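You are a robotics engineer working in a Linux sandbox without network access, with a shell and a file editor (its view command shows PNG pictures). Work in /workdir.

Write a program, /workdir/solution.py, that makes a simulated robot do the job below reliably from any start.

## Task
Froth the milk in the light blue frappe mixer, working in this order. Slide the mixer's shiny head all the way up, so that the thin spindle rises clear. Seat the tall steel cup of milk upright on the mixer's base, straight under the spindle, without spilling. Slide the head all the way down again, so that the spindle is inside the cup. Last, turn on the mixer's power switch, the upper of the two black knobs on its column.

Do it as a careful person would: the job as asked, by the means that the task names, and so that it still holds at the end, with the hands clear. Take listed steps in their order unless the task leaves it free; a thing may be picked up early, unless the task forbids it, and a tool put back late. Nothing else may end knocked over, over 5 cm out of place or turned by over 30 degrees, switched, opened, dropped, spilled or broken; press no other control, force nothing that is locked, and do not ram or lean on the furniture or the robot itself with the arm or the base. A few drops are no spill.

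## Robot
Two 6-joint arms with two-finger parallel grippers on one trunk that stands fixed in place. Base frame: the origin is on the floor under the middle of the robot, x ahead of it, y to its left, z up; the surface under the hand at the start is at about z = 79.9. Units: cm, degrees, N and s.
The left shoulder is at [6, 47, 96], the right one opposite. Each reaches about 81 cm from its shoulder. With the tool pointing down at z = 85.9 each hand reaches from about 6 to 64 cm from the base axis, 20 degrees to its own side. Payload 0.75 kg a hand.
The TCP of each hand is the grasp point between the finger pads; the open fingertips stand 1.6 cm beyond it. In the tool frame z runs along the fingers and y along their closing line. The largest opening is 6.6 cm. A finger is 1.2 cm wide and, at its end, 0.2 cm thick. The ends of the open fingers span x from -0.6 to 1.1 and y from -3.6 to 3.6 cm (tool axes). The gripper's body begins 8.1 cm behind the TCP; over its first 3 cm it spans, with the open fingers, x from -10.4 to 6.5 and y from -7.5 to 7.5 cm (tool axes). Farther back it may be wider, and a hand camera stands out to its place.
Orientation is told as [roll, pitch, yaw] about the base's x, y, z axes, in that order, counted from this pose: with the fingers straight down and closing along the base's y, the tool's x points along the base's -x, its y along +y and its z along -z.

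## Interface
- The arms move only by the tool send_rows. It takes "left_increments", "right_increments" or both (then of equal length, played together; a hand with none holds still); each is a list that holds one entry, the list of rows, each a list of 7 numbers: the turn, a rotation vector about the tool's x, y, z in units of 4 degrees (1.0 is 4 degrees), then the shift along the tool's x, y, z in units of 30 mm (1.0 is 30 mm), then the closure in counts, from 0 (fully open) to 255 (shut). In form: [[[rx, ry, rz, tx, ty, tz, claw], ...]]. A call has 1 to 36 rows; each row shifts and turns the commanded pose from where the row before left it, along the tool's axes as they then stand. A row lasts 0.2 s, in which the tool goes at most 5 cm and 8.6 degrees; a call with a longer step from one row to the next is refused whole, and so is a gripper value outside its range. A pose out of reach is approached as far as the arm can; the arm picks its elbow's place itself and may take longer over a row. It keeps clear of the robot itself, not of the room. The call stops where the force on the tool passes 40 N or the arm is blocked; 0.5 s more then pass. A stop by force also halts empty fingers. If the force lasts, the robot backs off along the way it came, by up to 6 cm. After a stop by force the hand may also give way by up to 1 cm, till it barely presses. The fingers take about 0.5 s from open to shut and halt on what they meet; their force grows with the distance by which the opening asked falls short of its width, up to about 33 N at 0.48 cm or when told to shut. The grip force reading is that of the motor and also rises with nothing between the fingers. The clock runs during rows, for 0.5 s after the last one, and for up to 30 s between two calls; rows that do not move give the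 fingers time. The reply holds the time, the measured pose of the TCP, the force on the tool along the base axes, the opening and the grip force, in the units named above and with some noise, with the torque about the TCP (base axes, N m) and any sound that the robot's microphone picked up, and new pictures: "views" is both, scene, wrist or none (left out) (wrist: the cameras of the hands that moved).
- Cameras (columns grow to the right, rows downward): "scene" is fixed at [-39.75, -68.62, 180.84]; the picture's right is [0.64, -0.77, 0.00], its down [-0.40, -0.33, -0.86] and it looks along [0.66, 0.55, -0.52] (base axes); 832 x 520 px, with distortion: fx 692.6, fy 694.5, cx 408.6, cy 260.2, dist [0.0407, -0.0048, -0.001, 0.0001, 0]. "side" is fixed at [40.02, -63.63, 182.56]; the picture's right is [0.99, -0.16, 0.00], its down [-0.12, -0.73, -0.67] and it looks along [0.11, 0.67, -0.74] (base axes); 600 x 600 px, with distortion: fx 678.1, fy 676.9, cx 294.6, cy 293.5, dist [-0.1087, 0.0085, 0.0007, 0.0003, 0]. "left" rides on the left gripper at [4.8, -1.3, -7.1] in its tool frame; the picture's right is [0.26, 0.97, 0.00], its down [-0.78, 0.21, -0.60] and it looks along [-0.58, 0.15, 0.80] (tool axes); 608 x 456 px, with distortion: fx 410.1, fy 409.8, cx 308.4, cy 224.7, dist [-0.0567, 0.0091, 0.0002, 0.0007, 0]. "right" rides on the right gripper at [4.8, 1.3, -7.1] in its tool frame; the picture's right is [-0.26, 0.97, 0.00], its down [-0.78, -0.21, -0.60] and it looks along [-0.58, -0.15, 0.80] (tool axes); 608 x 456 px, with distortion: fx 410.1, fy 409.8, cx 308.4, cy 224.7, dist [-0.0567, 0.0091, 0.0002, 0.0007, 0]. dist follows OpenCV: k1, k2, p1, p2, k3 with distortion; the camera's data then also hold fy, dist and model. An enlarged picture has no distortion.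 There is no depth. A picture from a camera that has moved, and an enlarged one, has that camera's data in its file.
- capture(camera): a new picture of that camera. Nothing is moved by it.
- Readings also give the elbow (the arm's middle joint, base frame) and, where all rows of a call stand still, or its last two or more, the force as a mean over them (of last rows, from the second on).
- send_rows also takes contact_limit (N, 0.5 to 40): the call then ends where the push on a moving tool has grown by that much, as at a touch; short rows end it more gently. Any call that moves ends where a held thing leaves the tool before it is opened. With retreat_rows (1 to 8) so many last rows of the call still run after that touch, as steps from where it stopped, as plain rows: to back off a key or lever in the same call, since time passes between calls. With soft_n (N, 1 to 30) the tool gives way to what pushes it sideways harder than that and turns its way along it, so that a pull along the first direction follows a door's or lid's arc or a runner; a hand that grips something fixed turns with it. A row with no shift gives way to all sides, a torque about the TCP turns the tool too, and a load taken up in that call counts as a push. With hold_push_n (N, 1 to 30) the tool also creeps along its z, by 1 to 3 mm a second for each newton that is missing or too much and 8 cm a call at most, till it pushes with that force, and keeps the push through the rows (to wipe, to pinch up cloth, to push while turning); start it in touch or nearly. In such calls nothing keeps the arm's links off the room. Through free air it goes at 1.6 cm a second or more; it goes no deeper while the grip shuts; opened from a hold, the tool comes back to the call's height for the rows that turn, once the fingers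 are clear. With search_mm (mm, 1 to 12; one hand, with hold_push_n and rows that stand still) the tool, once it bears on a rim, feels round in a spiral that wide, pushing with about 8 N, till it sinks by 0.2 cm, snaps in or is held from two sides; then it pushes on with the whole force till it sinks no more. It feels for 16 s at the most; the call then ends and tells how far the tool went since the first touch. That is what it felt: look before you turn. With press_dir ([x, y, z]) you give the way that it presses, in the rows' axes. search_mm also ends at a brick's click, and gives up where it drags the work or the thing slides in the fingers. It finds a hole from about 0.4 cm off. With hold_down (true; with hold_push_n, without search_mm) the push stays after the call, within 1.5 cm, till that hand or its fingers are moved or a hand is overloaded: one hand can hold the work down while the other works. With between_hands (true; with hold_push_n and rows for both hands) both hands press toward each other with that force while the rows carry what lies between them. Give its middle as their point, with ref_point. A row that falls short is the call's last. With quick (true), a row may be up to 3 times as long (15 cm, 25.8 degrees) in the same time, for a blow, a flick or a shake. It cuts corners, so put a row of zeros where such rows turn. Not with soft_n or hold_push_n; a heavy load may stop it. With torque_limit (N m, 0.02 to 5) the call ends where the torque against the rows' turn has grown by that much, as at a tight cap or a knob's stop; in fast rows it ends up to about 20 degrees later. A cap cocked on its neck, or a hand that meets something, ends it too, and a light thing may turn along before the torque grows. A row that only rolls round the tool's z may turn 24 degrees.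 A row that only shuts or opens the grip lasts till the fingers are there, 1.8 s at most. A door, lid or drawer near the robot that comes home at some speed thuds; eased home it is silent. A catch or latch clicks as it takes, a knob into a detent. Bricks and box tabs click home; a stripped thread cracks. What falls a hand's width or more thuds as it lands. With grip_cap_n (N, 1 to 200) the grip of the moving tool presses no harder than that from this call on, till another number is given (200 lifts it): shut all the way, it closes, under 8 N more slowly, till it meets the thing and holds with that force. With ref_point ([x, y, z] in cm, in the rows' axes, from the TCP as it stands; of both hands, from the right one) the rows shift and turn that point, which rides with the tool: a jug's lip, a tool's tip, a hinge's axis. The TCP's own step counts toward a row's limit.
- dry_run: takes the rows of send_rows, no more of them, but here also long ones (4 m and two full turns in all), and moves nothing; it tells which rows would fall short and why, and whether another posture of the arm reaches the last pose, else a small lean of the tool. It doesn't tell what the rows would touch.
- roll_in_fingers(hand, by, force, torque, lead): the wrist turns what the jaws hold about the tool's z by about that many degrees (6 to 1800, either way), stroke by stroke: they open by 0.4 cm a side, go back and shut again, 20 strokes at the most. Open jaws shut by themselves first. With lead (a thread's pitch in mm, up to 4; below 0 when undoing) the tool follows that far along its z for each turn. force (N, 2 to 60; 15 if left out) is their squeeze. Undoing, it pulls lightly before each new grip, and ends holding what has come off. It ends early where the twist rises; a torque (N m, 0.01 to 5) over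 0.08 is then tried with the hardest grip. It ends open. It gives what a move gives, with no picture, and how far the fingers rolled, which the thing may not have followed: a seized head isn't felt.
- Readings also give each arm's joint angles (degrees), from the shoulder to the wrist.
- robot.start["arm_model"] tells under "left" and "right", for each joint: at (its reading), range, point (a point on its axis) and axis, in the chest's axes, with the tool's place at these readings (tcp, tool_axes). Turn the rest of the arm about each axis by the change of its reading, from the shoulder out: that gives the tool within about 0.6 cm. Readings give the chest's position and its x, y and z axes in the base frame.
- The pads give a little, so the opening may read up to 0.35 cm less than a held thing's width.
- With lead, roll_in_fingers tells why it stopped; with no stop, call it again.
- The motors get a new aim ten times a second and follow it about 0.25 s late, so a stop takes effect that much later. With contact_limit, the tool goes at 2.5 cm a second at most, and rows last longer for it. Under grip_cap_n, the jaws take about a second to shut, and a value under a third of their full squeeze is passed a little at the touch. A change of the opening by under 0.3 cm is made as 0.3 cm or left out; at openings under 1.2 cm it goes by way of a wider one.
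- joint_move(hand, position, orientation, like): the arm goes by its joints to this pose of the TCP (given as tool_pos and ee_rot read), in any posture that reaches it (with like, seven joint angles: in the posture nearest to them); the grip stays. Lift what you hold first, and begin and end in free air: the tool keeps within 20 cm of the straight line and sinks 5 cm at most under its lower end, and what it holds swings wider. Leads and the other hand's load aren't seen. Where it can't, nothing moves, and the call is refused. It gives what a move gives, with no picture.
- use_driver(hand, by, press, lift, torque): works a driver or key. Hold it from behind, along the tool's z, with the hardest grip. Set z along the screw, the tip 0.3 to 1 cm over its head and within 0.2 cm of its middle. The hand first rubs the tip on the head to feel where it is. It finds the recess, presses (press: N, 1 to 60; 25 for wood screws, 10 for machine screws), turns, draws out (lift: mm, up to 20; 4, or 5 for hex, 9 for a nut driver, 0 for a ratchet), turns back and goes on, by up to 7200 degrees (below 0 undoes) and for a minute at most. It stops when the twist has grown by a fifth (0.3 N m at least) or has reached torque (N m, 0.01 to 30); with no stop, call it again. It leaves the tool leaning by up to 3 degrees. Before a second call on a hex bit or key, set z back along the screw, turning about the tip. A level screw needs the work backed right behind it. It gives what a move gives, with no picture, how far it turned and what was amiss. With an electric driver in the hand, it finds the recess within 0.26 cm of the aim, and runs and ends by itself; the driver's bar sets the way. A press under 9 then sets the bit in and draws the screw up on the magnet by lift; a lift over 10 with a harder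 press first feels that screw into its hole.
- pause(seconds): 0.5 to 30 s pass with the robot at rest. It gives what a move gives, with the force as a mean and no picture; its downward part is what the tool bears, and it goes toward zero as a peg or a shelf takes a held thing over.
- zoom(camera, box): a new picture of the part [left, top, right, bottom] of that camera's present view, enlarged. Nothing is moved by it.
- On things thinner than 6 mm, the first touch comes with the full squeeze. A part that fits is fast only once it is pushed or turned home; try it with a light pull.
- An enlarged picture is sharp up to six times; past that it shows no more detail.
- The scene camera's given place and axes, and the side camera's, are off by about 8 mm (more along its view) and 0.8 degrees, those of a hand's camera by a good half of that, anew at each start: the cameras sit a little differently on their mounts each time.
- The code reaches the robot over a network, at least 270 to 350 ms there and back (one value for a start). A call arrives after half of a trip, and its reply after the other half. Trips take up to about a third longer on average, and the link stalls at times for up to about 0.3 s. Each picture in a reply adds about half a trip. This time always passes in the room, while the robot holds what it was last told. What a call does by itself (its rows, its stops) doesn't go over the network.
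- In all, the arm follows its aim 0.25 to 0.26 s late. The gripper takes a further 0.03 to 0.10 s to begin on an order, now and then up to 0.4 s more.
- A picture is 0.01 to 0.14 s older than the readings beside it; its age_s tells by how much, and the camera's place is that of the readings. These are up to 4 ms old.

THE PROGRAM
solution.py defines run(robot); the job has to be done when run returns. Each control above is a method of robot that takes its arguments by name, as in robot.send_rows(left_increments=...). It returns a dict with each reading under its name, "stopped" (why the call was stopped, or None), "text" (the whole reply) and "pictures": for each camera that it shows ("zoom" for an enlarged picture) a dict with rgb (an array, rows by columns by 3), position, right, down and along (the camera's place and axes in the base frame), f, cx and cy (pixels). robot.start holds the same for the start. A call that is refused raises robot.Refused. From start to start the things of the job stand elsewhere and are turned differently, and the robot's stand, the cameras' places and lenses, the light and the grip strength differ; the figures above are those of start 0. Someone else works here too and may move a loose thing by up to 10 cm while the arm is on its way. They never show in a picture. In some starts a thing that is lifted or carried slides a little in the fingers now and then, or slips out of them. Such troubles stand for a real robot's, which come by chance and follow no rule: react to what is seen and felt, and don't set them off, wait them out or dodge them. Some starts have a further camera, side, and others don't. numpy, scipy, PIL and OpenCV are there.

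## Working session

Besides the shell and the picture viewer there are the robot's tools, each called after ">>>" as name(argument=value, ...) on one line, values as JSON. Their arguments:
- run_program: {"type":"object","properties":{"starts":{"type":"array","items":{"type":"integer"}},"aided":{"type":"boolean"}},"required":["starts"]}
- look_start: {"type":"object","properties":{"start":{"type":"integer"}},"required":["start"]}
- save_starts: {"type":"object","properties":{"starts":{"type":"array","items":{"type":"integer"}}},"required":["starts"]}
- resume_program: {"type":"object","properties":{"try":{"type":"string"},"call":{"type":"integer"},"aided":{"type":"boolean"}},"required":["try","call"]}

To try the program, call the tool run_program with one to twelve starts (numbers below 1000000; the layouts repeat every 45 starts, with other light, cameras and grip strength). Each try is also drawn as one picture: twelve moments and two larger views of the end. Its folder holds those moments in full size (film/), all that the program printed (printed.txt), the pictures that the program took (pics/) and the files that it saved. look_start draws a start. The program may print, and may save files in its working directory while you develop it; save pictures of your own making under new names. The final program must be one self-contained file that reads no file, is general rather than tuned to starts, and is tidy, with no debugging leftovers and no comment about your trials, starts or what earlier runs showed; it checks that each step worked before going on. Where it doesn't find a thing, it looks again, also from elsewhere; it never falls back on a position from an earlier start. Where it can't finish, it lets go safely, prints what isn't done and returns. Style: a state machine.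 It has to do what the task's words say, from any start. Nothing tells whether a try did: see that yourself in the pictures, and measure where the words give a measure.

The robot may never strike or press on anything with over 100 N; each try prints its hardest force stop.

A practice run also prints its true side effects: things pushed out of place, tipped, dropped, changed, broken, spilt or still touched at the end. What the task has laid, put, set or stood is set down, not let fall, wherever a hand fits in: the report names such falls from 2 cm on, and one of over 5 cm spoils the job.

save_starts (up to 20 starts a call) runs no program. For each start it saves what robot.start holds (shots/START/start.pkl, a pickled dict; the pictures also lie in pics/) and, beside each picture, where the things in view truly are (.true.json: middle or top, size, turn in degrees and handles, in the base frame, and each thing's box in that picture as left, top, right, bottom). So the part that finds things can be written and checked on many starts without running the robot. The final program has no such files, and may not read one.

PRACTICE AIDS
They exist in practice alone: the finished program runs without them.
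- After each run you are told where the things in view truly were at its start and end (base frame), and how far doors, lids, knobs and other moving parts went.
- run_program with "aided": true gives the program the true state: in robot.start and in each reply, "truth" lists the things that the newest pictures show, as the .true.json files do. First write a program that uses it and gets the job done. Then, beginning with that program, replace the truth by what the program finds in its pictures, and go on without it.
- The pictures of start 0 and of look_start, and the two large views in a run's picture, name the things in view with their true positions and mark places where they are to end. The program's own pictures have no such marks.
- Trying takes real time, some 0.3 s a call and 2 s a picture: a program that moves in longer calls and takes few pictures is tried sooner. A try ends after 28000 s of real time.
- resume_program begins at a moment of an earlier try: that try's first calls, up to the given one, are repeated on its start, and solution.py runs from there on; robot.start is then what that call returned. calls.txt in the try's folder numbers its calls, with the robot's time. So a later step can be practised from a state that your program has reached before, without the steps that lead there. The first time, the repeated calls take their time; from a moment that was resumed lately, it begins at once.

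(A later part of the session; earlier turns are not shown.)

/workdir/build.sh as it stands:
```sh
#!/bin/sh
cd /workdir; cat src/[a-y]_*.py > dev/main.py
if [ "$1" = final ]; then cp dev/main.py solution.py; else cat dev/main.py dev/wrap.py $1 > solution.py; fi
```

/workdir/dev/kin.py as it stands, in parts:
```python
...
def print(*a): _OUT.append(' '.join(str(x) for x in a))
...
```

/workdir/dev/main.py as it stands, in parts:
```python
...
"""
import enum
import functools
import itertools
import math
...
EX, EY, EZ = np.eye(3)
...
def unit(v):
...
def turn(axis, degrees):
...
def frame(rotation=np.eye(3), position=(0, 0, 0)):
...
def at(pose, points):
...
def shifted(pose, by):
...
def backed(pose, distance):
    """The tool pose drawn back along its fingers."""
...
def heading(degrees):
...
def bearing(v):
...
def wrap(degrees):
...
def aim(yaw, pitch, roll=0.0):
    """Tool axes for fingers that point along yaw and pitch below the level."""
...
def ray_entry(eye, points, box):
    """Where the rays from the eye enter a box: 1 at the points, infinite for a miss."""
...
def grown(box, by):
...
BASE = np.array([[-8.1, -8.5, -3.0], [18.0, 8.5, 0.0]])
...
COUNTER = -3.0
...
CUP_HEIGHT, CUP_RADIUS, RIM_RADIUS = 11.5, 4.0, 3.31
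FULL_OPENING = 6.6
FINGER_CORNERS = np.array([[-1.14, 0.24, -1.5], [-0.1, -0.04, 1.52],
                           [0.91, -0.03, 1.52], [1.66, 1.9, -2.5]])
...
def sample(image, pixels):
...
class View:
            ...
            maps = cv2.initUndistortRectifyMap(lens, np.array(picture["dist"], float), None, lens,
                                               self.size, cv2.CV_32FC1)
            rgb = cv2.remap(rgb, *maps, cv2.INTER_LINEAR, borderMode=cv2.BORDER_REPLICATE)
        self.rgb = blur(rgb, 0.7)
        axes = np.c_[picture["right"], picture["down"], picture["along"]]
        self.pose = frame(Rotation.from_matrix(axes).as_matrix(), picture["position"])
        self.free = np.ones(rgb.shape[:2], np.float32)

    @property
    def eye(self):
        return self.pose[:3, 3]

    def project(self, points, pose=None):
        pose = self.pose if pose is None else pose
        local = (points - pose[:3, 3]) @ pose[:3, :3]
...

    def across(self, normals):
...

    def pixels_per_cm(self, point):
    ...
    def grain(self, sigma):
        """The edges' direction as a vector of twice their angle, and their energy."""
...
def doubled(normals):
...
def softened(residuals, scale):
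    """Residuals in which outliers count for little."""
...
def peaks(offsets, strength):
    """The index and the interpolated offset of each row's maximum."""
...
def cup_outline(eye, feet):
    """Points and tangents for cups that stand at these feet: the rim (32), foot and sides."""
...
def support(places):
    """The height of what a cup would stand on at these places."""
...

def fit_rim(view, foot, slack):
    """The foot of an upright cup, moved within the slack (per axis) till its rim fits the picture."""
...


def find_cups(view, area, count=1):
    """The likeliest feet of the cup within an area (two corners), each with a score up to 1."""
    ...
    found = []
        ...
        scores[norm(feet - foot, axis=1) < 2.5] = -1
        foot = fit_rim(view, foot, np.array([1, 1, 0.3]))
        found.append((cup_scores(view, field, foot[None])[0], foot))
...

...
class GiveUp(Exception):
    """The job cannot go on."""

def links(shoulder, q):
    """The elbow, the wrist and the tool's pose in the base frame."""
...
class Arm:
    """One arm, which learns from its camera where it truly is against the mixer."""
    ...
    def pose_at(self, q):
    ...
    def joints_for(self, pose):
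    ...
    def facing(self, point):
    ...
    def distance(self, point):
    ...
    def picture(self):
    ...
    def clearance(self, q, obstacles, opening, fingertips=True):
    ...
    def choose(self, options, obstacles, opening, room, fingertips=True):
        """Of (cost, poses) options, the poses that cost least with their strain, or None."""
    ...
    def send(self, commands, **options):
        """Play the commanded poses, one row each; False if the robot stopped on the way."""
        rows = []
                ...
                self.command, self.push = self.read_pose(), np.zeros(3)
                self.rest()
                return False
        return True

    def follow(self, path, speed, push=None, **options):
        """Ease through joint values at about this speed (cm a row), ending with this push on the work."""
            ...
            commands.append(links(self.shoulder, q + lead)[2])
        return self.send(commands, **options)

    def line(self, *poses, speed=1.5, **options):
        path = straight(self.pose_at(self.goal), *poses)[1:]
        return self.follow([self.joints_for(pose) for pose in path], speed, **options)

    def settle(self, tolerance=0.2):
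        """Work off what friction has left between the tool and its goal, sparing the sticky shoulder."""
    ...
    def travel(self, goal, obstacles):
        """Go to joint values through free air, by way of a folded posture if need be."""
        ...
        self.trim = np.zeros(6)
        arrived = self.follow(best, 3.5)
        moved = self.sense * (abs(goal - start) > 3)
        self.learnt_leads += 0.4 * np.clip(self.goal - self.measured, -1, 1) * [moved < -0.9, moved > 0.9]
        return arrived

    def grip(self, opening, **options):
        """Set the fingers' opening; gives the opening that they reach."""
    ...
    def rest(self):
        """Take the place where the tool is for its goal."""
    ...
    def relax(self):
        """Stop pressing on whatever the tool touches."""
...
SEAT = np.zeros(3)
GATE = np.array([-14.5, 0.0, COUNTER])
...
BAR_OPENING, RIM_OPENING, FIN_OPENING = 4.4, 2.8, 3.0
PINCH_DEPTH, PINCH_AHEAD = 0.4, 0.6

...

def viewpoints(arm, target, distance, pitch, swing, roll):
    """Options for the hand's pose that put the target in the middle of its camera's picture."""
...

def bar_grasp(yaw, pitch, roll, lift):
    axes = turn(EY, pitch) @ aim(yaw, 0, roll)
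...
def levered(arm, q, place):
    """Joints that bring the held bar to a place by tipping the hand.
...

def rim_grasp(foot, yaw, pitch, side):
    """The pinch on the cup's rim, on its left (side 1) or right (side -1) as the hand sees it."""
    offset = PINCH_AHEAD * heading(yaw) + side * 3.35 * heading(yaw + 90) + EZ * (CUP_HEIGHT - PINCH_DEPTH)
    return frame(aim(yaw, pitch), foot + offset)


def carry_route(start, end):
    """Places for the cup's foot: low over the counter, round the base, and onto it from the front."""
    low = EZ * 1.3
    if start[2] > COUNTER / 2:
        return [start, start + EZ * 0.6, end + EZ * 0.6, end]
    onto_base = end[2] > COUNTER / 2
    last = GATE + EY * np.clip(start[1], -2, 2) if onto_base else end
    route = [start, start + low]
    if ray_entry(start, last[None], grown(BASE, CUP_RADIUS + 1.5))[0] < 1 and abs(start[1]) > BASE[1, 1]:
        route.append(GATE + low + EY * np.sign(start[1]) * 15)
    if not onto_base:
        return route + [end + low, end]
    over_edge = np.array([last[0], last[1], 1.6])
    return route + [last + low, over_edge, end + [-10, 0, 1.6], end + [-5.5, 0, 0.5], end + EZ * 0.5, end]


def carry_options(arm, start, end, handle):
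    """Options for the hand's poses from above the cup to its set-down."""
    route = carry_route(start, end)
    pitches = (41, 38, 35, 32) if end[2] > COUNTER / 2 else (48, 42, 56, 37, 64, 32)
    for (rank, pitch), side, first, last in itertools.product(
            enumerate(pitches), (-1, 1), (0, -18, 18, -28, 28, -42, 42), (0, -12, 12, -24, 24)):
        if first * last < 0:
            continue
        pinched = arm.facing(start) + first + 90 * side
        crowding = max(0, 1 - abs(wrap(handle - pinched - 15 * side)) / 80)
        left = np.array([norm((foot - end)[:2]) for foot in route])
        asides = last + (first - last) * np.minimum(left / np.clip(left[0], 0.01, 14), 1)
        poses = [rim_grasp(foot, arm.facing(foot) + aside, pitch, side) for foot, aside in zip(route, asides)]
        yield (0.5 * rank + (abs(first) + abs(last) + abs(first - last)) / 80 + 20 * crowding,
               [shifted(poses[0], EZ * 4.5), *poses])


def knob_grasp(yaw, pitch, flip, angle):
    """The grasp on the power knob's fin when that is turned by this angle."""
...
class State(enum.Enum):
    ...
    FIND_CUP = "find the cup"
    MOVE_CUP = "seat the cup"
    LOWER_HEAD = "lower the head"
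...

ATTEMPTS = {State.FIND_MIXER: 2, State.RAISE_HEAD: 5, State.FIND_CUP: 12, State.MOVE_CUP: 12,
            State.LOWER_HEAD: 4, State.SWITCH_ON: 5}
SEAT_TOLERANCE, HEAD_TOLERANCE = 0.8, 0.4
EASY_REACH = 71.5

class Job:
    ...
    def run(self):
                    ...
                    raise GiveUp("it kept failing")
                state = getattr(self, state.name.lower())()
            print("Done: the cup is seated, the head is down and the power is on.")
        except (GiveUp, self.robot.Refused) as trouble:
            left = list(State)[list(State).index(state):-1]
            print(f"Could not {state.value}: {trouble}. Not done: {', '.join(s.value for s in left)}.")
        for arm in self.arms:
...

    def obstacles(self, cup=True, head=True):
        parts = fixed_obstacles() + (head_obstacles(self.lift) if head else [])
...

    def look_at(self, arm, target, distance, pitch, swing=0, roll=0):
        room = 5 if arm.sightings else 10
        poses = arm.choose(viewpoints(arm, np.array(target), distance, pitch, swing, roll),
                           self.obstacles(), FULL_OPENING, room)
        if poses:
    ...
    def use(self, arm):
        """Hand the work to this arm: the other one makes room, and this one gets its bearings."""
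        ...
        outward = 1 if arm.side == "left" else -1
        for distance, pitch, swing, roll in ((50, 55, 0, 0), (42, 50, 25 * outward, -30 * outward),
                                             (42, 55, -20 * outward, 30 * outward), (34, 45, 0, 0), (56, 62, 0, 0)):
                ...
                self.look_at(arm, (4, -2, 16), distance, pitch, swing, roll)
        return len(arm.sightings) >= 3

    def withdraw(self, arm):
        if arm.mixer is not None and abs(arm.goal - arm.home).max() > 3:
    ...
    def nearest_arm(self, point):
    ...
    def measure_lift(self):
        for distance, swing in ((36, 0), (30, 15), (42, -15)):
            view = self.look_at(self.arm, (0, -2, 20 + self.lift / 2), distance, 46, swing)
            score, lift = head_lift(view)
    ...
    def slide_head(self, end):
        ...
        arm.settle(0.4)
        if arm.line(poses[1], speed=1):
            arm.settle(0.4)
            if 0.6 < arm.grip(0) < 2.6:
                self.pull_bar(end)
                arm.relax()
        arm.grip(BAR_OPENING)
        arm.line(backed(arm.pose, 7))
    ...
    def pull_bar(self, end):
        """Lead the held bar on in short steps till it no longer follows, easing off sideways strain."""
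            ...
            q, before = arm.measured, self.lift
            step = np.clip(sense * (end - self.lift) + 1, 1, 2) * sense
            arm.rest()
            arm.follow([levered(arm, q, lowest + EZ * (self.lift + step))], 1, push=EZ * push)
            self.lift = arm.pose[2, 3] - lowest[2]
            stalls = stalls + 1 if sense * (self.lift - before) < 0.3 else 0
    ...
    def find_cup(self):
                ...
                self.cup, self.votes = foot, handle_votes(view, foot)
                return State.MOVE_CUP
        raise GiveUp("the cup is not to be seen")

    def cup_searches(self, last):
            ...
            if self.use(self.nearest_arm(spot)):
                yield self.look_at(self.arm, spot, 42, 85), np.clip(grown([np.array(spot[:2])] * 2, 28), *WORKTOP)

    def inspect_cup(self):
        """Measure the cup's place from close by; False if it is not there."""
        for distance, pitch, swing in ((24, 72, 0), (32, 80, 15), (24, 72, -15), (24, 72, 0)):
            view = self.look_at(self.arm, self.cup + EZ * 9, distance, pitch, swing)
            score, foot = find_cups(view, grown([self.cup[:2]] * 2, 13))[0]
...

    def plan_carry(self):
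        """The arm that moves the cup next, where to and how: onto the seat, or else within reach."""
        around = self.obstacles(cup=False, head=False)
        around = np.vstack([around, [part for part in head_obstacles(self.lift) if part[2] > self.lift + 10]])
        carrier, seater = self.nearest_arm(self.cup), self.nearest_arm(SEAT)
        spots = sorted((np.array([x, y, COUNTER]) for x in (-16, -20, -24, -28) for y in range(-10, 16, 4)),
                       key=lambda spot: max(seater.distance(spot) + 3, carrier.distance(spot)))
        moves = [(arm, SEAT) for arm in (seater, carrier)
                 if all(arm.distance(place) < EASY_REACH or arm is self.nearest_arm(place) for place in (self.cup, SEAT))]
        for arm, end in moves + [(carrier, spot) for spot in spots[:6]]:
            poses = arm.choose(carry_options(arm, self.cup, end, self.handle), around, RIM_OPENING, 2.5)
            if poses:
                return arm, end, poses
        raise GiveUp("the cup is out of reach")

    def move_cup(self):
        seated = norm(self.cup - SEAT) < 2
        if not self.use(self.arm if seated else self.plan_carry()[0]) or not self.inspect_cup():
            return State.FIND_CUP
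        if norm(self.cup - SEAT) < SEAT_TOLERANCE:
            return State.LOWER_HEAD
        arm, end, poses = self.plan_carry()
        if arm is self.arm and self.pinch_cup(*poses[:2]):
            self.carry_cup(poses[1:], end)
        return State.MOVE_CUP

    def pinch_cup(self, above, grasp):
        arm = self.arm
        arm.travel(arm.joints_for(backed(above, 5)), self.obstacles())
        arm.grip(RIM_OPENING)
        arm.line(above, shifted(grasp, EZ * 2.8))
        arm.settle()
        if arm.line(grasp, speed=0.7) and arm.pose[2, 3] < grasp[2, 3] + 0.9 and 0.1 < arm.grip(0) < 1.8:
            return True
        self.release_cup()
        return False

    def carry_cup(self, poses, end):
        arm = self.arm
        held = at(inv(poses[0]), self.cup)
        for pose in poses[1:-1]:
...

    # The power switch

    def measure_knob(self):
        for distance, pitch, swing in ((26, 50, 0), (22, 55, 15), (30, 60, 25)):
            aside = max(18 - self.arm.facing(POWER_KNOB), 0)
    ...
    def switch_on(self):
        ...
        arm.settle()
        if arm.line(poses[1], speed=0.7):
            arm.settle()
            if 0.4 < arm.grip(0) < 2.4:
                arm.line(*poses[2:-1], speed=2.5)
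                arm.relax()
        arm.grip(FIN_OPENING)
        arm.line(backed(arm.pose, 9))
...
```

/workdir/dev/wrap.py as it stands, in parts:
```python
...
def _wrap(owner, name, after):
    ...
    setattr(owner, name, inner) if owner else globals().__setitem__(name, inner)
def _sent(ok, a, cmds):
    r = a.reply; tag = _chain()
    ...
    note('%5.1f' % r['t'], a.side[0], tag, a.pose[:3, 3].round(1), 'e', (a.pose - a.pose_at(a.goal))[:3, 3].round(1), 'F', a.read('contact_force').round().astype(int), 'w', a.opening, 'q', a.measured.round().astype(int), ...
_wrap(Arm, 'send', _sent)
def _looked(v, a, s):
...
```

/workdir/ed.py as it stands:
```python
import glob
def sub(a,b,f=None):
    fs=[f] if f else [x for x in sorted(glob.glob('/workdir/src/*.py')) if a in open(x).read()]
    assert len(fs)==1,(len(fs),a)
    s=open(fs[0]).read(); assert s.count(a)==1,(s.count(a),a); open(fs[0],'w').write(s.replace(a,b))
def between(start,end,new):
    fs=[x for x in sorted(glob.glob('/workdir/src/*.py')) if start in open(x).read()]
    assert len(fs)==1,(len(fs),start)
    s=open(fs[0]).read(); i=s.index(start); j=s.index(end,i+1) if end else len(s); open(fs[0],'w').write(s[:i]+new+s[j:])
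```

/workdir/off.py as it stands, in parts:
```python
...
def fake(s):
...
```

View /workdir/v/a.jpg

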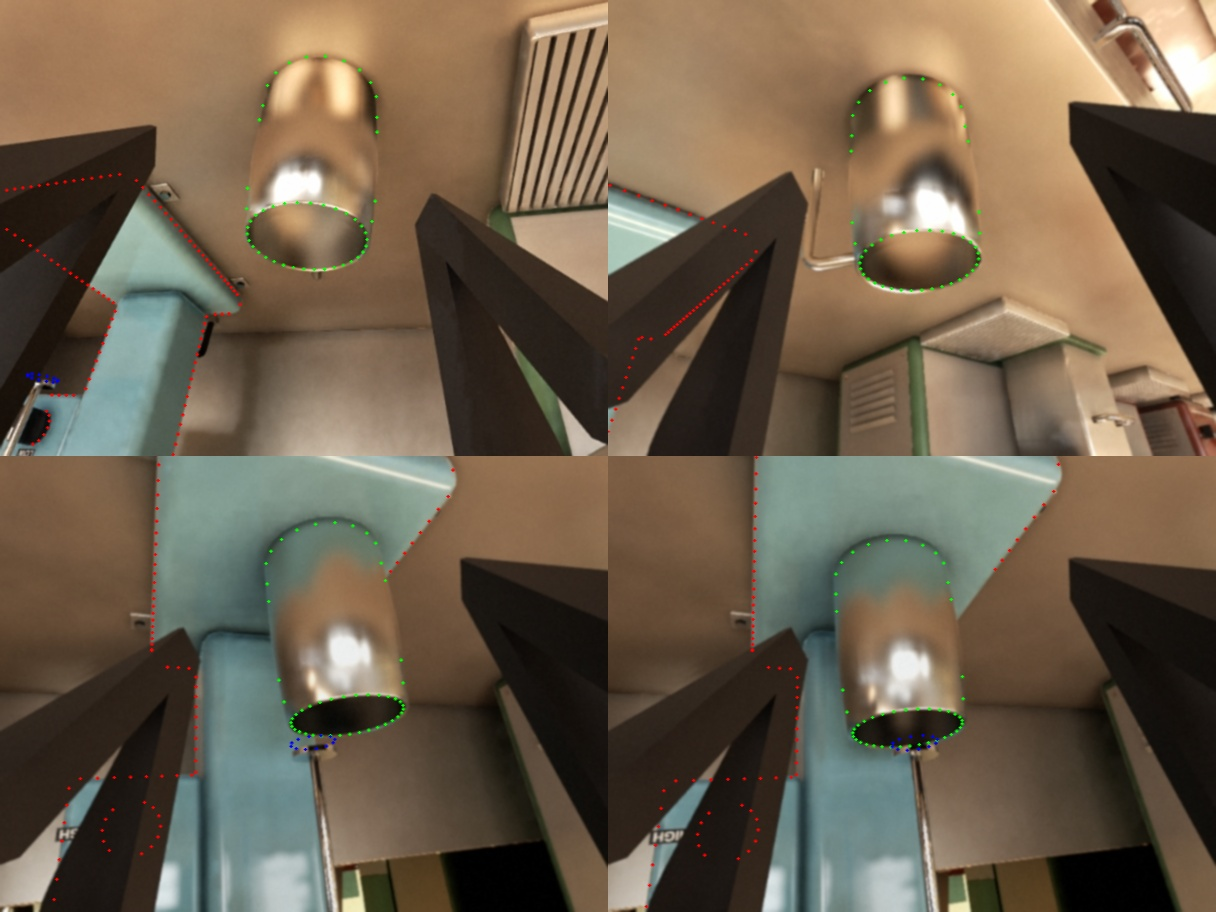

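```bash
cd /workdir && python3 - <<'E'
from ed import *
sub('import enum\nimport functools\n','import contextlib\nimport enum\n')
# vision: level fit
between('def fit_rim(','def find_cups','''def fit_rim(view, foot):
    """The foot of an upright cup, moved on its level till its rim fits the picture."""
    scale = view.pixels_per_cm(foot + EZ * CUP_HEIGHT)
    direction, _ = view.grain(np.clip(0.08 * scale, 0.8, 3))
    points, tangents = (a[0, :32] for a in cup_outline(view.eye, foot[None]))
    x = np.zeros(2)
    for width in np.maximum(np.array([0.5, 0.3, 0.2]) * scale, 2):
        pixels = view.project(points + [*x, 0])
        across = view.across(np.cross(tangents, points - view.eye))
        offsets = np.linspace(-width, width, 21)
        lines = pixels[:, None] + offsets[:, None] * across[:, None]
        _, offset = peaks(offsets, (sample(direction, lines) * doubled(across)[:, None]).sum(-1))
        edges = pixels + offset[:, None] * across
        across = across * (sample(view.free, lines).min(1, keepdims=True) > 0.99)
        x = least_squares(lambda x: np.r_[softened(
            ((view.project(points + [*x, 0]) - edges) * across).sum(1), width / 2) / 2, x], x).x
    return foot + [*x, 0]


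''')
sub('fit_rim(view, foot, np.array([1, 1, 0.3]))','fit_rim(view, foot)')
# stops
sub('''def links(''','''class Stopped(Exception):
    """A move has ended against something."""


def links(''')
sub('''one row each; False if the robot stopped on the way."""''','''one row each."""''')
sub('''                self.rest()
                return False
        return True
''','''                self.rest()
                raise Stopped(self.reply["stopped"])
''')
sub('        return self.send(commands, **options)','        self.send(commands, **options)')
sub('        return self.follow([self.joints_for(pose) for pose in path]','        self.follow([self.joints_for(pose) for pose in path]')
sub('        arrived = self.follow(best, 3.5)','        self.follow(best, 3.5)')
sub('        return arrived\n','')
sub('PINCH_DEPTH, PINCH_AHEAD = 0.4, 0.6','PORCH, PUSH_HEIGHT = 4.6, 4.0')
between('def viewpoints','def bar_grasp','''def viewpoints(arm, target, distance, pitch, swing, rolls):
    """Options for the hand's pose that put the target in the middle of its camera's picture."""
    for nearer, steeper, aside, roll in itertools.product(
            (0, -0.15, 0.15, 0.3, -0.4, -0.8), (0, -10, 10, 20, -20), (0, -12, 12, -25, 25), rolls):
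        axes = aim(arm.facing(target) + swing + aside, pitch + steeper, roll) @ turn(EY, 36)
        pose = frame(axes, target - axes @ at(arm.mount, EZ * distance * (1 - nearer)))
        yield 4 * abs(nearer) + abs(steeper) / 12 + abs(aside) / 20 + abs(roll) / 200, [pose]


''')
between('def rim_grasp','def knob_grasp','''def rim_grasp(foot, yaw, pitch, side):
    """The pinch on the cup's rim, on its left (side 1) or right (side -1) as the hand sees it.

    A flatter hand dips in less far, or its inner finger would wedge against the rim and tilt the cup.
    """
    depth = min(2.2 * math.tan(math.radians(pitch - 10)), 2.1)
    corner = foot + 0.6 * heading(yaw) + side * 3.35 * heading(yaw + 90) + EZ * (CUP_HEIGHT - depth)
    return frame(aim(yaw, pitch), corner - aim(yaw, pitch) @ FINGER_CORNERS[2])


def off_the_rim(pose):
    """The way of the opened hand out of the cup."""
    back = -heading(bearing(pose[:, 2]))
    return [shifted(pose, 0.8 * back + 3 * EZ), shifted(pose, 8 * back + 4.5 * EZ)]


def carry_route(start, end):
    """Places for the cup's foot: low over the counter, round the base, and onto it from the front."""
    low = EZ * 1.3
    route = [start, start + low]
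    climbs = end[2] > start[2]
    last = GATE + EY * np.clip(start[1], end[1] - 3, end[1] + 3) if climbs else end
    if ray_entry(start, last[None], grown(BASE, CUP_RADIUS + 2))[0] < 1 and abs(start[1]) > BASE[1, 1]:
        route.append(GATE + low + EY * np.sign(start[1]) * 15)
    if climbs:
        route += [last + low, last * [1, 1, 0] + EZ * 1.7]
    return route + [end + low, end]


def carry_options(arm, start, end, handle):
    """Options for the hand's poses: two above the cup, those that hold it, and two that leave it."""
    route = carry_route(start, end)
    to_go = np.array([norm((foot - end)[:2]) for foot in route])
    for pitch, side, first, last in itertools.product(
            (58, 54, 50, 46, 42, 37, 66), (-1, 1), (0, -15, 15, -28, 28, -42, 42), (0, -12, 12, -24, 24)):
        if first * last < 0:
            continue
        pinched = arm.facing(start) + first + 90 * side
        crowding = max(0, 1 - abs(wrap(handle - pinched - 10 * side)) / 75)
        asides = last + (first - last) * np.minimum(to_go / np.clip(to_go[0], 0.01, 14), 1)
        poses = [rim_grasp(foot, arm.facing(foot) + aside, pitch, side) for foot, aside in zip(route, asides)]
        cost = ((pitch - 58) / 9) ** 2 + (abs(first) + abs(last) + abs(first - last)) / 80 + 20 * crowding
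        yield cost, [*off_the_rim(poses[0])[::-1], *poses, *off_the_rim(poses[-1])]


def push_options(start, handle, opening):
    """Options for the poses in which the spread fingertips come to the cup and slide it to the seat."""
    for aside, pitch in itertools.product((0, -10, 10, -20, 20), (32, 24, 40)):
        yaw = bearing(SEAT - start) + aside
        handle_span = abs(math.sin(math.radians(handle - yaw))) * np.array([CUP_RADIUS, 7.2]) + [-0.9, 0.9]
        crowded = abs(wrap(handle - yaw)) > 90 and handle_span[0] < opening / 2 < handle_span[1]
        tips = EZ * PUSH_HEIGHT - math.sqrt(CUP_RADIUS ** 2 - opening ** 2 / 4) * heading(yaw)
        last = frame(aim(yaw, pitch), tips - aim(yaw, pitch) @ FINGER_CORNERS[1])
        yield (abs(aside) / 15 + abs(pitch - 32) / 15 + (np.inf if crowded else 0),
               [backed(shifted(last, start), 7), shifted(last, start - 1.2 * heading(yaw)),
                shifted(last, 0.7 * unit(start)), last])


''')
between('                state = getattr(self','            print("Done','''                try:
                    state = getattr(self, state.name.lower())()
                except Stopped:
                    self.back_off()
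''')
sub('distance, pitch, swing=0, roll=0):','distance, pitch, swing=0, rolls=(0,)):')
sub('distance, pitch, swing, roll),\n','distance, pitch, swing, rolls),\n')
between('        for distance, pitch, swing, roll in ((50','        return len(arm.sightings) >= 3','''        for distance, pitch, swing, roll in ((50, 19, 0, 0), (42, 14, 25, -30), (42, 19, -20, 30),
                                             (34, 9, 0, 0), (56, 26, 0, 0)):
            if len(arm.sightings) < 4:
                self.look_at(arm, (4, -2, 16), distance, pitch, swing * outward, [roll * outward])
''')
sub('''    def withdraw(self, arm):''','''    def back_off(self):
        """Come clear of whatever has stopped the hand."""
        with contextlib.suppress(Stopped):
            self.arm.grip(max(self.arm.opening, RIM_OPENING))
            self.arm.line(backed(self.arm.pose, 6))

    def withdraw(self, arm):''')
sub('distance, 46, swing)','distance, 10, swing)')
sub('''        if arm.line(poses[1], speed=1):
            arm.settle(0.4)
            if 0.6 < arm.grip(0) < 2.6:
                self.pull_bar(end)
                arm.relax()
''','''        arm.line(poses[1], speed=1)
        if 0.6 < arm.grip(0) < 2.6:
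            self.pull_bar(end)
            arm.relax()
''')
sub('''            arm.follow([levered(arm, q, lowest + EZ * (self.lift + step))], 1, push=EZ * push)
''','''            with contextlib.suppress(Stopped):
                arm.follow([levered(arm, q, lowest + EZ * (self.lift + step))], 1, push=EZ * push)
''')
sub('+ 1, 1, 2) * sense','+ 1.2, 1.2, 2.4) * sense')
sub('self.look_at(self.arm, spot, 42, 85)','self.look_at(self.arm, spot, 42, 50, 0, ANY_ROLL)')
sub('EASY_REACH = 71.5','EASY_REACH = 68\nANY_ROLL = (0, -70, 70, -110, 110, -150, 150)')
sub('''((24, 72, 0), (32, 80, 15), (24, 72, -15), (24, 72, 0)):
            view = self.look_at(self.arm, self.cup + EZ * 9, distance, pitch, swing)''','''((26, 50, 0), (34, 50, 15), (26, 40, -15), (26, 50, 0)):
            view = self.look_at(self.arm, self.cup + EZ * 9, distance, pitch, swing, ANY_ROLL)''')
between('    def plan_carry(','    # The power switch','''    def plan_carry(self):
        """The arm that carries the cup next and its poses: onto the base, or else within reach."""
        carrier, seater = self.nearest_arm(self.cup), self.nearest_arm(SEAT)
        porches = [(arm, SEAT - PORCH * heading(arm.facing(SEAT))) for arm in (seater, carrier)]
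        moves = [(arm, porch) for arm, porch in porches if all(
            arm.distance(place) < EASY_REACH or arm is best for place, best in ((self.cup, carrier), (porch, seater)))]
        spots = sorted((np.array([x, y, COUNTER]) for x in (-16, -19, -22, -25) for y in range(-10, 18, 3)),
                       key=lambda spot: max(seater.distance(spot), carrier.distance(spot), 60) + norm(spot) / 9)
        for arm, end in moves + [(carrier, spot) for spot in spots[:6] if not self.cup_on_base]:
            poses = arm.choose(carry_options(arm, self.cup, end, self.handle), self.obstacles(cup=False), RIM_OPENING, 2)
            if poses:
                return arm, poses
        raise GiveUp("the cup is out of reach")

    def carry_cup(self):
        if not self.use(self.plan_carry()[0]) or not self.inspect_cup():
            return State.FIND_CUP
        arm, poses = self.plan_carry()
        if arm is not self.arm:
            return State.CARRY_CUP
        arm.travel(arm.joints_for(poses[0]), self.obstacles())
        arm.grip(RIM_OPENING)
        arm.line(poses[1])
        arm.settle()
        arm.line(poses[2], speed=0.7)
        if arm.pose[2, 3] < poses[2][2, 3] + 0.6 and 0.1 < arm.grip(0) < 1.3:
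            self.bring_cup(poses[3:-2])
        arm.grip(RIM_OPENING)
        arm.line(*off_the_rim(arm.pose), speed=1)
        return State.SEAT_CUP if self.cup_on_base else State.CARRY_CUP

    def bring_cup(self, poses):
        """Carry the pinched cup through the poses for as long as it stays in the fingers; set it down."""
        arm, first = self.arm, self.arm.pose
        held = at(inv(first), self.cup)
        with contextlib.suppress(Stopped):
            for pose in poses[:-1]:
                arm.line(pose, speed=1.3, push=EZ * CUP_WEIGHT)
                if arm.opening < 0.1:
                    break
                arm.settle(0.35)
        with contextlib.suppress(Stopped):
            foot, before = at(arm.pose, held), np.inf
            while arm.opening > 0.1 and support(foot) + 0.15 < foot[2] < before - 0.12:
                arm.line(shifted(arm.pose_at(arm.goal), EZ * (support(foot) - foot[2] - 0.1)), speed=0.5)
                foot, before = at(arm.pose, held), foot[2]
        arm.relax()
        turned = wrap(bearing(arm.pose[:, 1]) - bearing(first[:, 1]))
        self.cup, self.votes = np.r_[foot[:2], support(foot)], np.roll(self.votes, round(turned / 3))

    def seat_cup(self):
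        """Slide the cup over the base till it is seen under the spindle."""
        if not self.inspect_cup():
            return State.FIND_CUP
        if not self.cup_on_base:
            return State.CARRY_CUP
        if norm(self.cup - SEAT) < SEAT_TOLERANCE:
            return State.LOWER_HEAD
        for arm, opening in itertools.product(sorted(self.arms, key=lambda arm: arm is not self.arm), (4.8, 3.2, 6.2)):
            poses = arm.choose(push_options(self.cup, self.handle, opening), self.obstacles(cup=False), opening, 1.5)
            if poses and self.use(arm):
                arm.travel(arm.joints_for(poses[0]), self.obstacles())
                arm.grip(opening)
                for pose, speed in zip(poses[1:], (1.5, 0.5, 0.5)):
                    arm.line(pose, speed=speed)
                    arm.settle()
                arm.line(backed(poses[-1], 8))
                self.cup = SEAT
                return State.SEAT_CUP
        return State.LOWER_HEAD if norm(self.cup - SEAT) < 1.6 * SEAT_TOLERANCE else State.CARRY_CUP

''')
sub('''    MOVE_CUP = "seat the cup"''','''    CARRY_CUP = "put the cup on the base"
    SEAT_CUP = "seat the cup under the spindle"''')
sub('''State.MOVE_CUP: 12,
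            State''','''State.CARRY_CUP: 12,
            State.SEAT_CUP: 9, State''')
sub('''                return State.MOVE_CUP
        raise''','''                return State.SEAT_CUP if self.cup_on_base else State.CARRY_CUP
        raise''')
sub('''    def obstacles(self, cup=True''','''    @property
    def cup_on_base(self):
        return self.cup[2] > COUNTER

    def obstacles(self, cup=True''')
sub('FULL_OPENING = 6.6','CUP_WEIGHT = 3.0\nFULL_OPENING = 6.6')
sub('SEAT_TOLERANCE, HEAD_TOLERANCE = 0.8, 0.4','SEAT_TOLERANCE, HEAD_TOLERANCE = 0.6, 0.4')
sub('((26, 50, 0), (22, 55, 15), (30, 60, 25))','((26, 14, 0), (22, 19, 15), (30, 24, 25))')
sub('''        if arm.line(poses[1], speed=0.7):
            arm.settle()
            if 0.4 < arm.grip(0) < 2.4:
                arm.line(*poses[2:-1], speed=2.5)
                arm.relax()
''','''        arm.line(poses[1], speed=0.7)
        if 0.4 < arm.grip(0) < 2.4:
            arm.line(*poses[2:-1], speed=2.5)
            arm.relax()
''')
sub("def _sent(ok, a, cmds):","def _sent(a):",'/workdir/dev/wrap.py')
sub("_wrap(Arm, 'send', _sent)","""_send = Arm.send
def inner(self, *a, **k):
    try: _send(self, *a, **k)
    finally: _sent(self)
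Arm.send = inner""",'/workdir/dev/wrap.py')
E
./build.sh
cat > off2.py <<'E'
from off import *
import time
for s in range(45):
    j=fake(s); j.lift=12; out='%2d %s'%(s,j.cup[:2].round()); t=time.time()
    for k in range(3):
        try: a,P=j.plan_carry()
        except GiveUp as e: out+=' FAIL'; break
        f=at(P[-3]@inv(P[2]),j.cup); j.cup=np.r_[f[:2],support(f)]; j.votes=np.roll(j.votes,round(wrap(bearing(P[-3][:,1])-bearing(P[2][:,1]))/3))
        Q=np.array([a.joints_for(p) for p in P])
        out+=' | %s p%.0f q2 %d q5 %d gap %.1f %s'%(a.side[0],np.degrees(np.arcsin(-P[2][2,2])),Q[:,2].min(),Q[:,4].min(),min(a.clearance(q,j.obstacles(cup=False),2.8) for q in Q),j.cup[:2].round())
        if j.cup_on_base: break
    for w in (4.8,3.2,6.2):
        P=a.choose(push_options(j.cup,j.handle,w),j.obstacles(cup=False),w,1.5)
        if P: Q=np.array([a.joints_for(p) for p in P]); out+=' push %s p%.0f q5 %d'%(w,np.degrees(np.arcsin(-P[2][2,2])),Q[:,4].min()); break
    print(out,'%.1fs'%(time.time()-t))
E
python3 off2.py
```

```text
 0 [-21.  16.] | r p50 q2 63 q5 27 gap 1.4 [-4. -2.] push 4.8 p32 q5 24 0.2s
 1 [-16.  25.] | l p54 q2 53 q5 28 gap 1.2 [-3.  3.] push 4.8 p32 q5 24 0.2s
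 2 [-14.  25.] | l p58 q2 73 q5 35 gap 5.2 [-25.  14.] | r p50 q2 60 q5 24 gap 1.4 [-4. -2.] push 4.8 p32 q5 23 0.4s
 3 [ 5. 15.] | l p50 q2 44 q5 23 gap 2.8 [-19.   5.] | r p50 q2 64 q5 26 gap 1.4 [-4. -3.] push 4.8 p32 q5 24 0.5s
 4 [-14.  27.] | l p58 q2 79 q5 30 gap 6.0 [-25.   2.] | r p50 q2 52 q5 24 gap 1.4 [-3. -3.] push 4.8 p32 q5 24 0.4s
 5 [ 8. 19.] | l p46 q2 34 q5 20 gap 5.0 [-19.   2.] | r p50 q2 54 q5 26 gap 1.4 [-3. -3.] push 4.8 p32 q5 24 0.5s
 6 [-13.  17.] | l p46 q2 57 q5 26 gap 1.8 [-3.  3.] push 4.8 p32 q5 24 0.3s
 7 [-10.  26.] | l p58 q2 72 q5 37 gap 4.7 [-25.  11.] | r p50 q2 70 q5 25 gap 1.4 [-4. -3.] push 4.8 p32 q5 24 0.4s
 8 [-11.  18.] | l p46 q2 52 q5 28 gap 1.8 [-4.  3.] push 4.8 p32 q5 24 0.3s
 9 [-26.  35.] | l p58 q2 74 q5 29 gap 4.4 [-25.  11.] | r p46 q2 55 q5 31 gap 1.8 [-4. -2.] push 4.8 p32 q5 24 0.4s
10 [-3. 28.] | l p42 q2 42 q5 33 gap 4.2 [-25.  17.] | r p50 q2 60 q5 24 gap 1.4 [-4. -2.] push 4.8 p32 q5 24 0.5s
11 [-15.  20.] | l p58 q2 77 q5 35 gap 4.5 [-22.   8.] | r p50 q2 70 q5 27 gap 1.4 [-4. -3.] push 4.8 p32 q5 24 0.4s
12 [ 5. 25.] | l p42 q2 39 q5 32 gap 2.8 [-25.  11.] | r p50 q2 59 q5 23 gap 1.4 [-4. -2.] push 4.8 p32 q5 23 0.5s
13 [-18.  26.] | r p50 q2 59 q5 27 gap 1.4 [-4. -1.] push 4.8 p32 q5 24 0.2s
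14 [-9. 29.] | l p58 q2 73 q5 34 gap 2.7 [-22.   2.] | r p50 q2 51 q5 27 gap 1.4 [-3. -3.] push 4.8 p32 q5 24 0.4s
15 [-2. 16.] | l p58 q2 64 q5 32 gap 7.2 [-19.   2.] | r p50 q2 52 q5 28 gap 1.4 [-4. -3.] push 4.8 p32 q5 24 0.4s
16 [-7. 15.] | l p58 q2 62 q5 36 gap 6.8 [-22.   2.] | r p50 q2 52 q5 26 gap 1.4 [-3. -3.] push 4.8 p32 q5 24 0.4s
17 [-21.  14.] | r p50 q2 57 q5 27 gap 1.4 [-4. -3.] push 4.8 p32 q5 24 0.3s
18 [ 3. 18.] | l p50 q2 78 q5 26 gap 1.4 [-4.  1.] push 4.8 p32 q5 26 0.3s
19 [-4. 23.] | l p54 q2 53 q5 31 gap 5.1 [-25.   8.] | r p50 q2 59 q5 27 gap 1.4 [-4. -3.] push 4.8 p32 q5 24 0.5s
20 [-18.   8.] | r p46 q2 56 q5 22 gap 1.6 [-4. -2.] push 4.8 p32 q5 24 0.3s
21 [-0. 15.] | l p54 q2 51 q5 28 gap 5.9 [-22.   2.] | r p46 q2 56 q5 22 gap 1.6 [-4. -3.] push 4.8 p24 q5 16 0.4s
22 [-22.  33.] | l p54 q2 54 q5 38 gap 1.2 [-4.  3.] push 4.8 p32 q5 24 0.3s
23 [-19.  25.] | l p58 q2 75 q5 31 gap 9.0 [-25.   8.] | r p50 q2 64 q5 25 gap 1.4 [-4. -3.] push 4.8 p32 q5 24 0.4s
24 [-16.  11.] | l p58 q2 78 q5 30 gap 9.0 [-19.   2.] | r p50 q2 54 q5 26 gap 1.4 [-4. -3.] push 4.8 p32 q5 24 0.4s
25 [-20.  16.] | r p50 q2 56 q5 30 gap 1.4 [-4. -2.] push 4.8 p32 q5 24 0.2s
26 [-12.  24.] | l p58 q2 63 q5 38 gap 4.2 [-25.  17.] | r p50 q2 55 q5 26 gap 1.4 [-4. -2.] push 4.8 p32 q5 24 0.4s
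27 [-26.  20.] | l p58 q2 76 q5 24 gap 9.5 [-25.   2.] | r p46 q2 48 q5 20 gap 1.6 [-3. -3.] push 4.8 p32 q5 24 0.4s
28 [-12.  25.] | l p58 q2 74 q5 34 gap 6.3 [-22.   8.] | r p50 q2 67 q5 26 gap 1.4 [-4. -3.] push 4.8 p32 q5 24 0.4s
29 [-19.  15.] | l p50 q2 54 q5 27 gap 1.4 [-3.  3.] push 4.8 p32 q5 24 0.3s
30 [-11.  28.] | l p54 q2 76 q5 32 gap 1.3 [-25.  11.] | r p46 q2 56 q5 23 gap 1.6 [-4. -2.] push 4.8 p32 q5 24 0.4s
31 [-23.  24.] | r p46 q2 53 q5 23 gap 1.6 [-4. -1.] push 4.8 p32 q5 24 0.3s
32 [-10.  34.] | l p46 q2 80 q5 34 gap 1.1 [-22.  11.] | r p50 q2 71 q5 25 gap 1.4 [-4. -3.] push 3.2 p32 q5 24 0.7s
33 [-6. 19.] | l p50 q2 91 q5 28 gap 1.4 [-4.  1.] push 4.8 p32 q5 26 0.3s
34 [-20.  35.] | l p58 q2 77 q5 23 gap 4.9 [-25.  11.] | r p54 q2 59 q5 29 gap 1.2 [-4. -2.] push 4.8 p32 q5 24 0.4s
35 [-0. 23.] | l p54 q2 52 q5 30 gap 4.6 [-22.   8.] | r p50 q2 70 q5 25 gap 1.4 [-4. -3.] push 4.8 p32 q5 24 0.4s
36 [-22.  25.] | l p54 q2 59 q5 38 gap 1.2 [-4.  3.] push 4.8 p32 q5 24 0.4s
37 [ 0. 26.] | l p46 q2 50 q5 29 gap 1.7 [-25.   8.] | r p50 q2 61 q5 26 gap 1.4 [-4. -3.] push 4.8 p32 q5 24 0.4s
38 [-10.  30.] | l p58 q2 69 q5 36 gap 4.2 [-25.  11.] | r p50 q2 52 q5 26 gap 1.4 [-4. -2.] push 4.8 p32 q5 24 0.4s
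39 [-18.  13.] | r p50 q2 67 q5 27 gap 1.4 [-4. -3.] push 4.8 p32 q5 24 0.3s
40 [-14.  24.] | l p50 q2 53 q5 25 gap 1.4 [-3.  3.] push 4.8 p32 q5 24 0.3s
41 [-7. 20.] | l p46 q2 45 q5 29 gap 2.1 [-25.  17.] | r p46 q2 53 q5 22 gap 1.6 [-4. -2.] push 4.8 p32 q5 24 0.4s
42 [-5. 18.] | l p58 q2 63 q5 36 gap 2.8 [-25.   5.] | r p46 q2 55 q5 29 gap 1.8 [-4. -2.] push 3.2 p32 q5 24 0.4s
43 [-29.  28.] | l p58 q2 72 q5 25 gap 9.5 [-25.  11.] | r p50 q2 68 q5 26 gap 1.4 [-4. -3.] push 4.8 p32 q5 24 0.4s
44 [-22.   6.] | r p46 q2 57 q5 23 gap 1.6 [-4. -3.] push 4.8 p32 q5 24 0.2s
```

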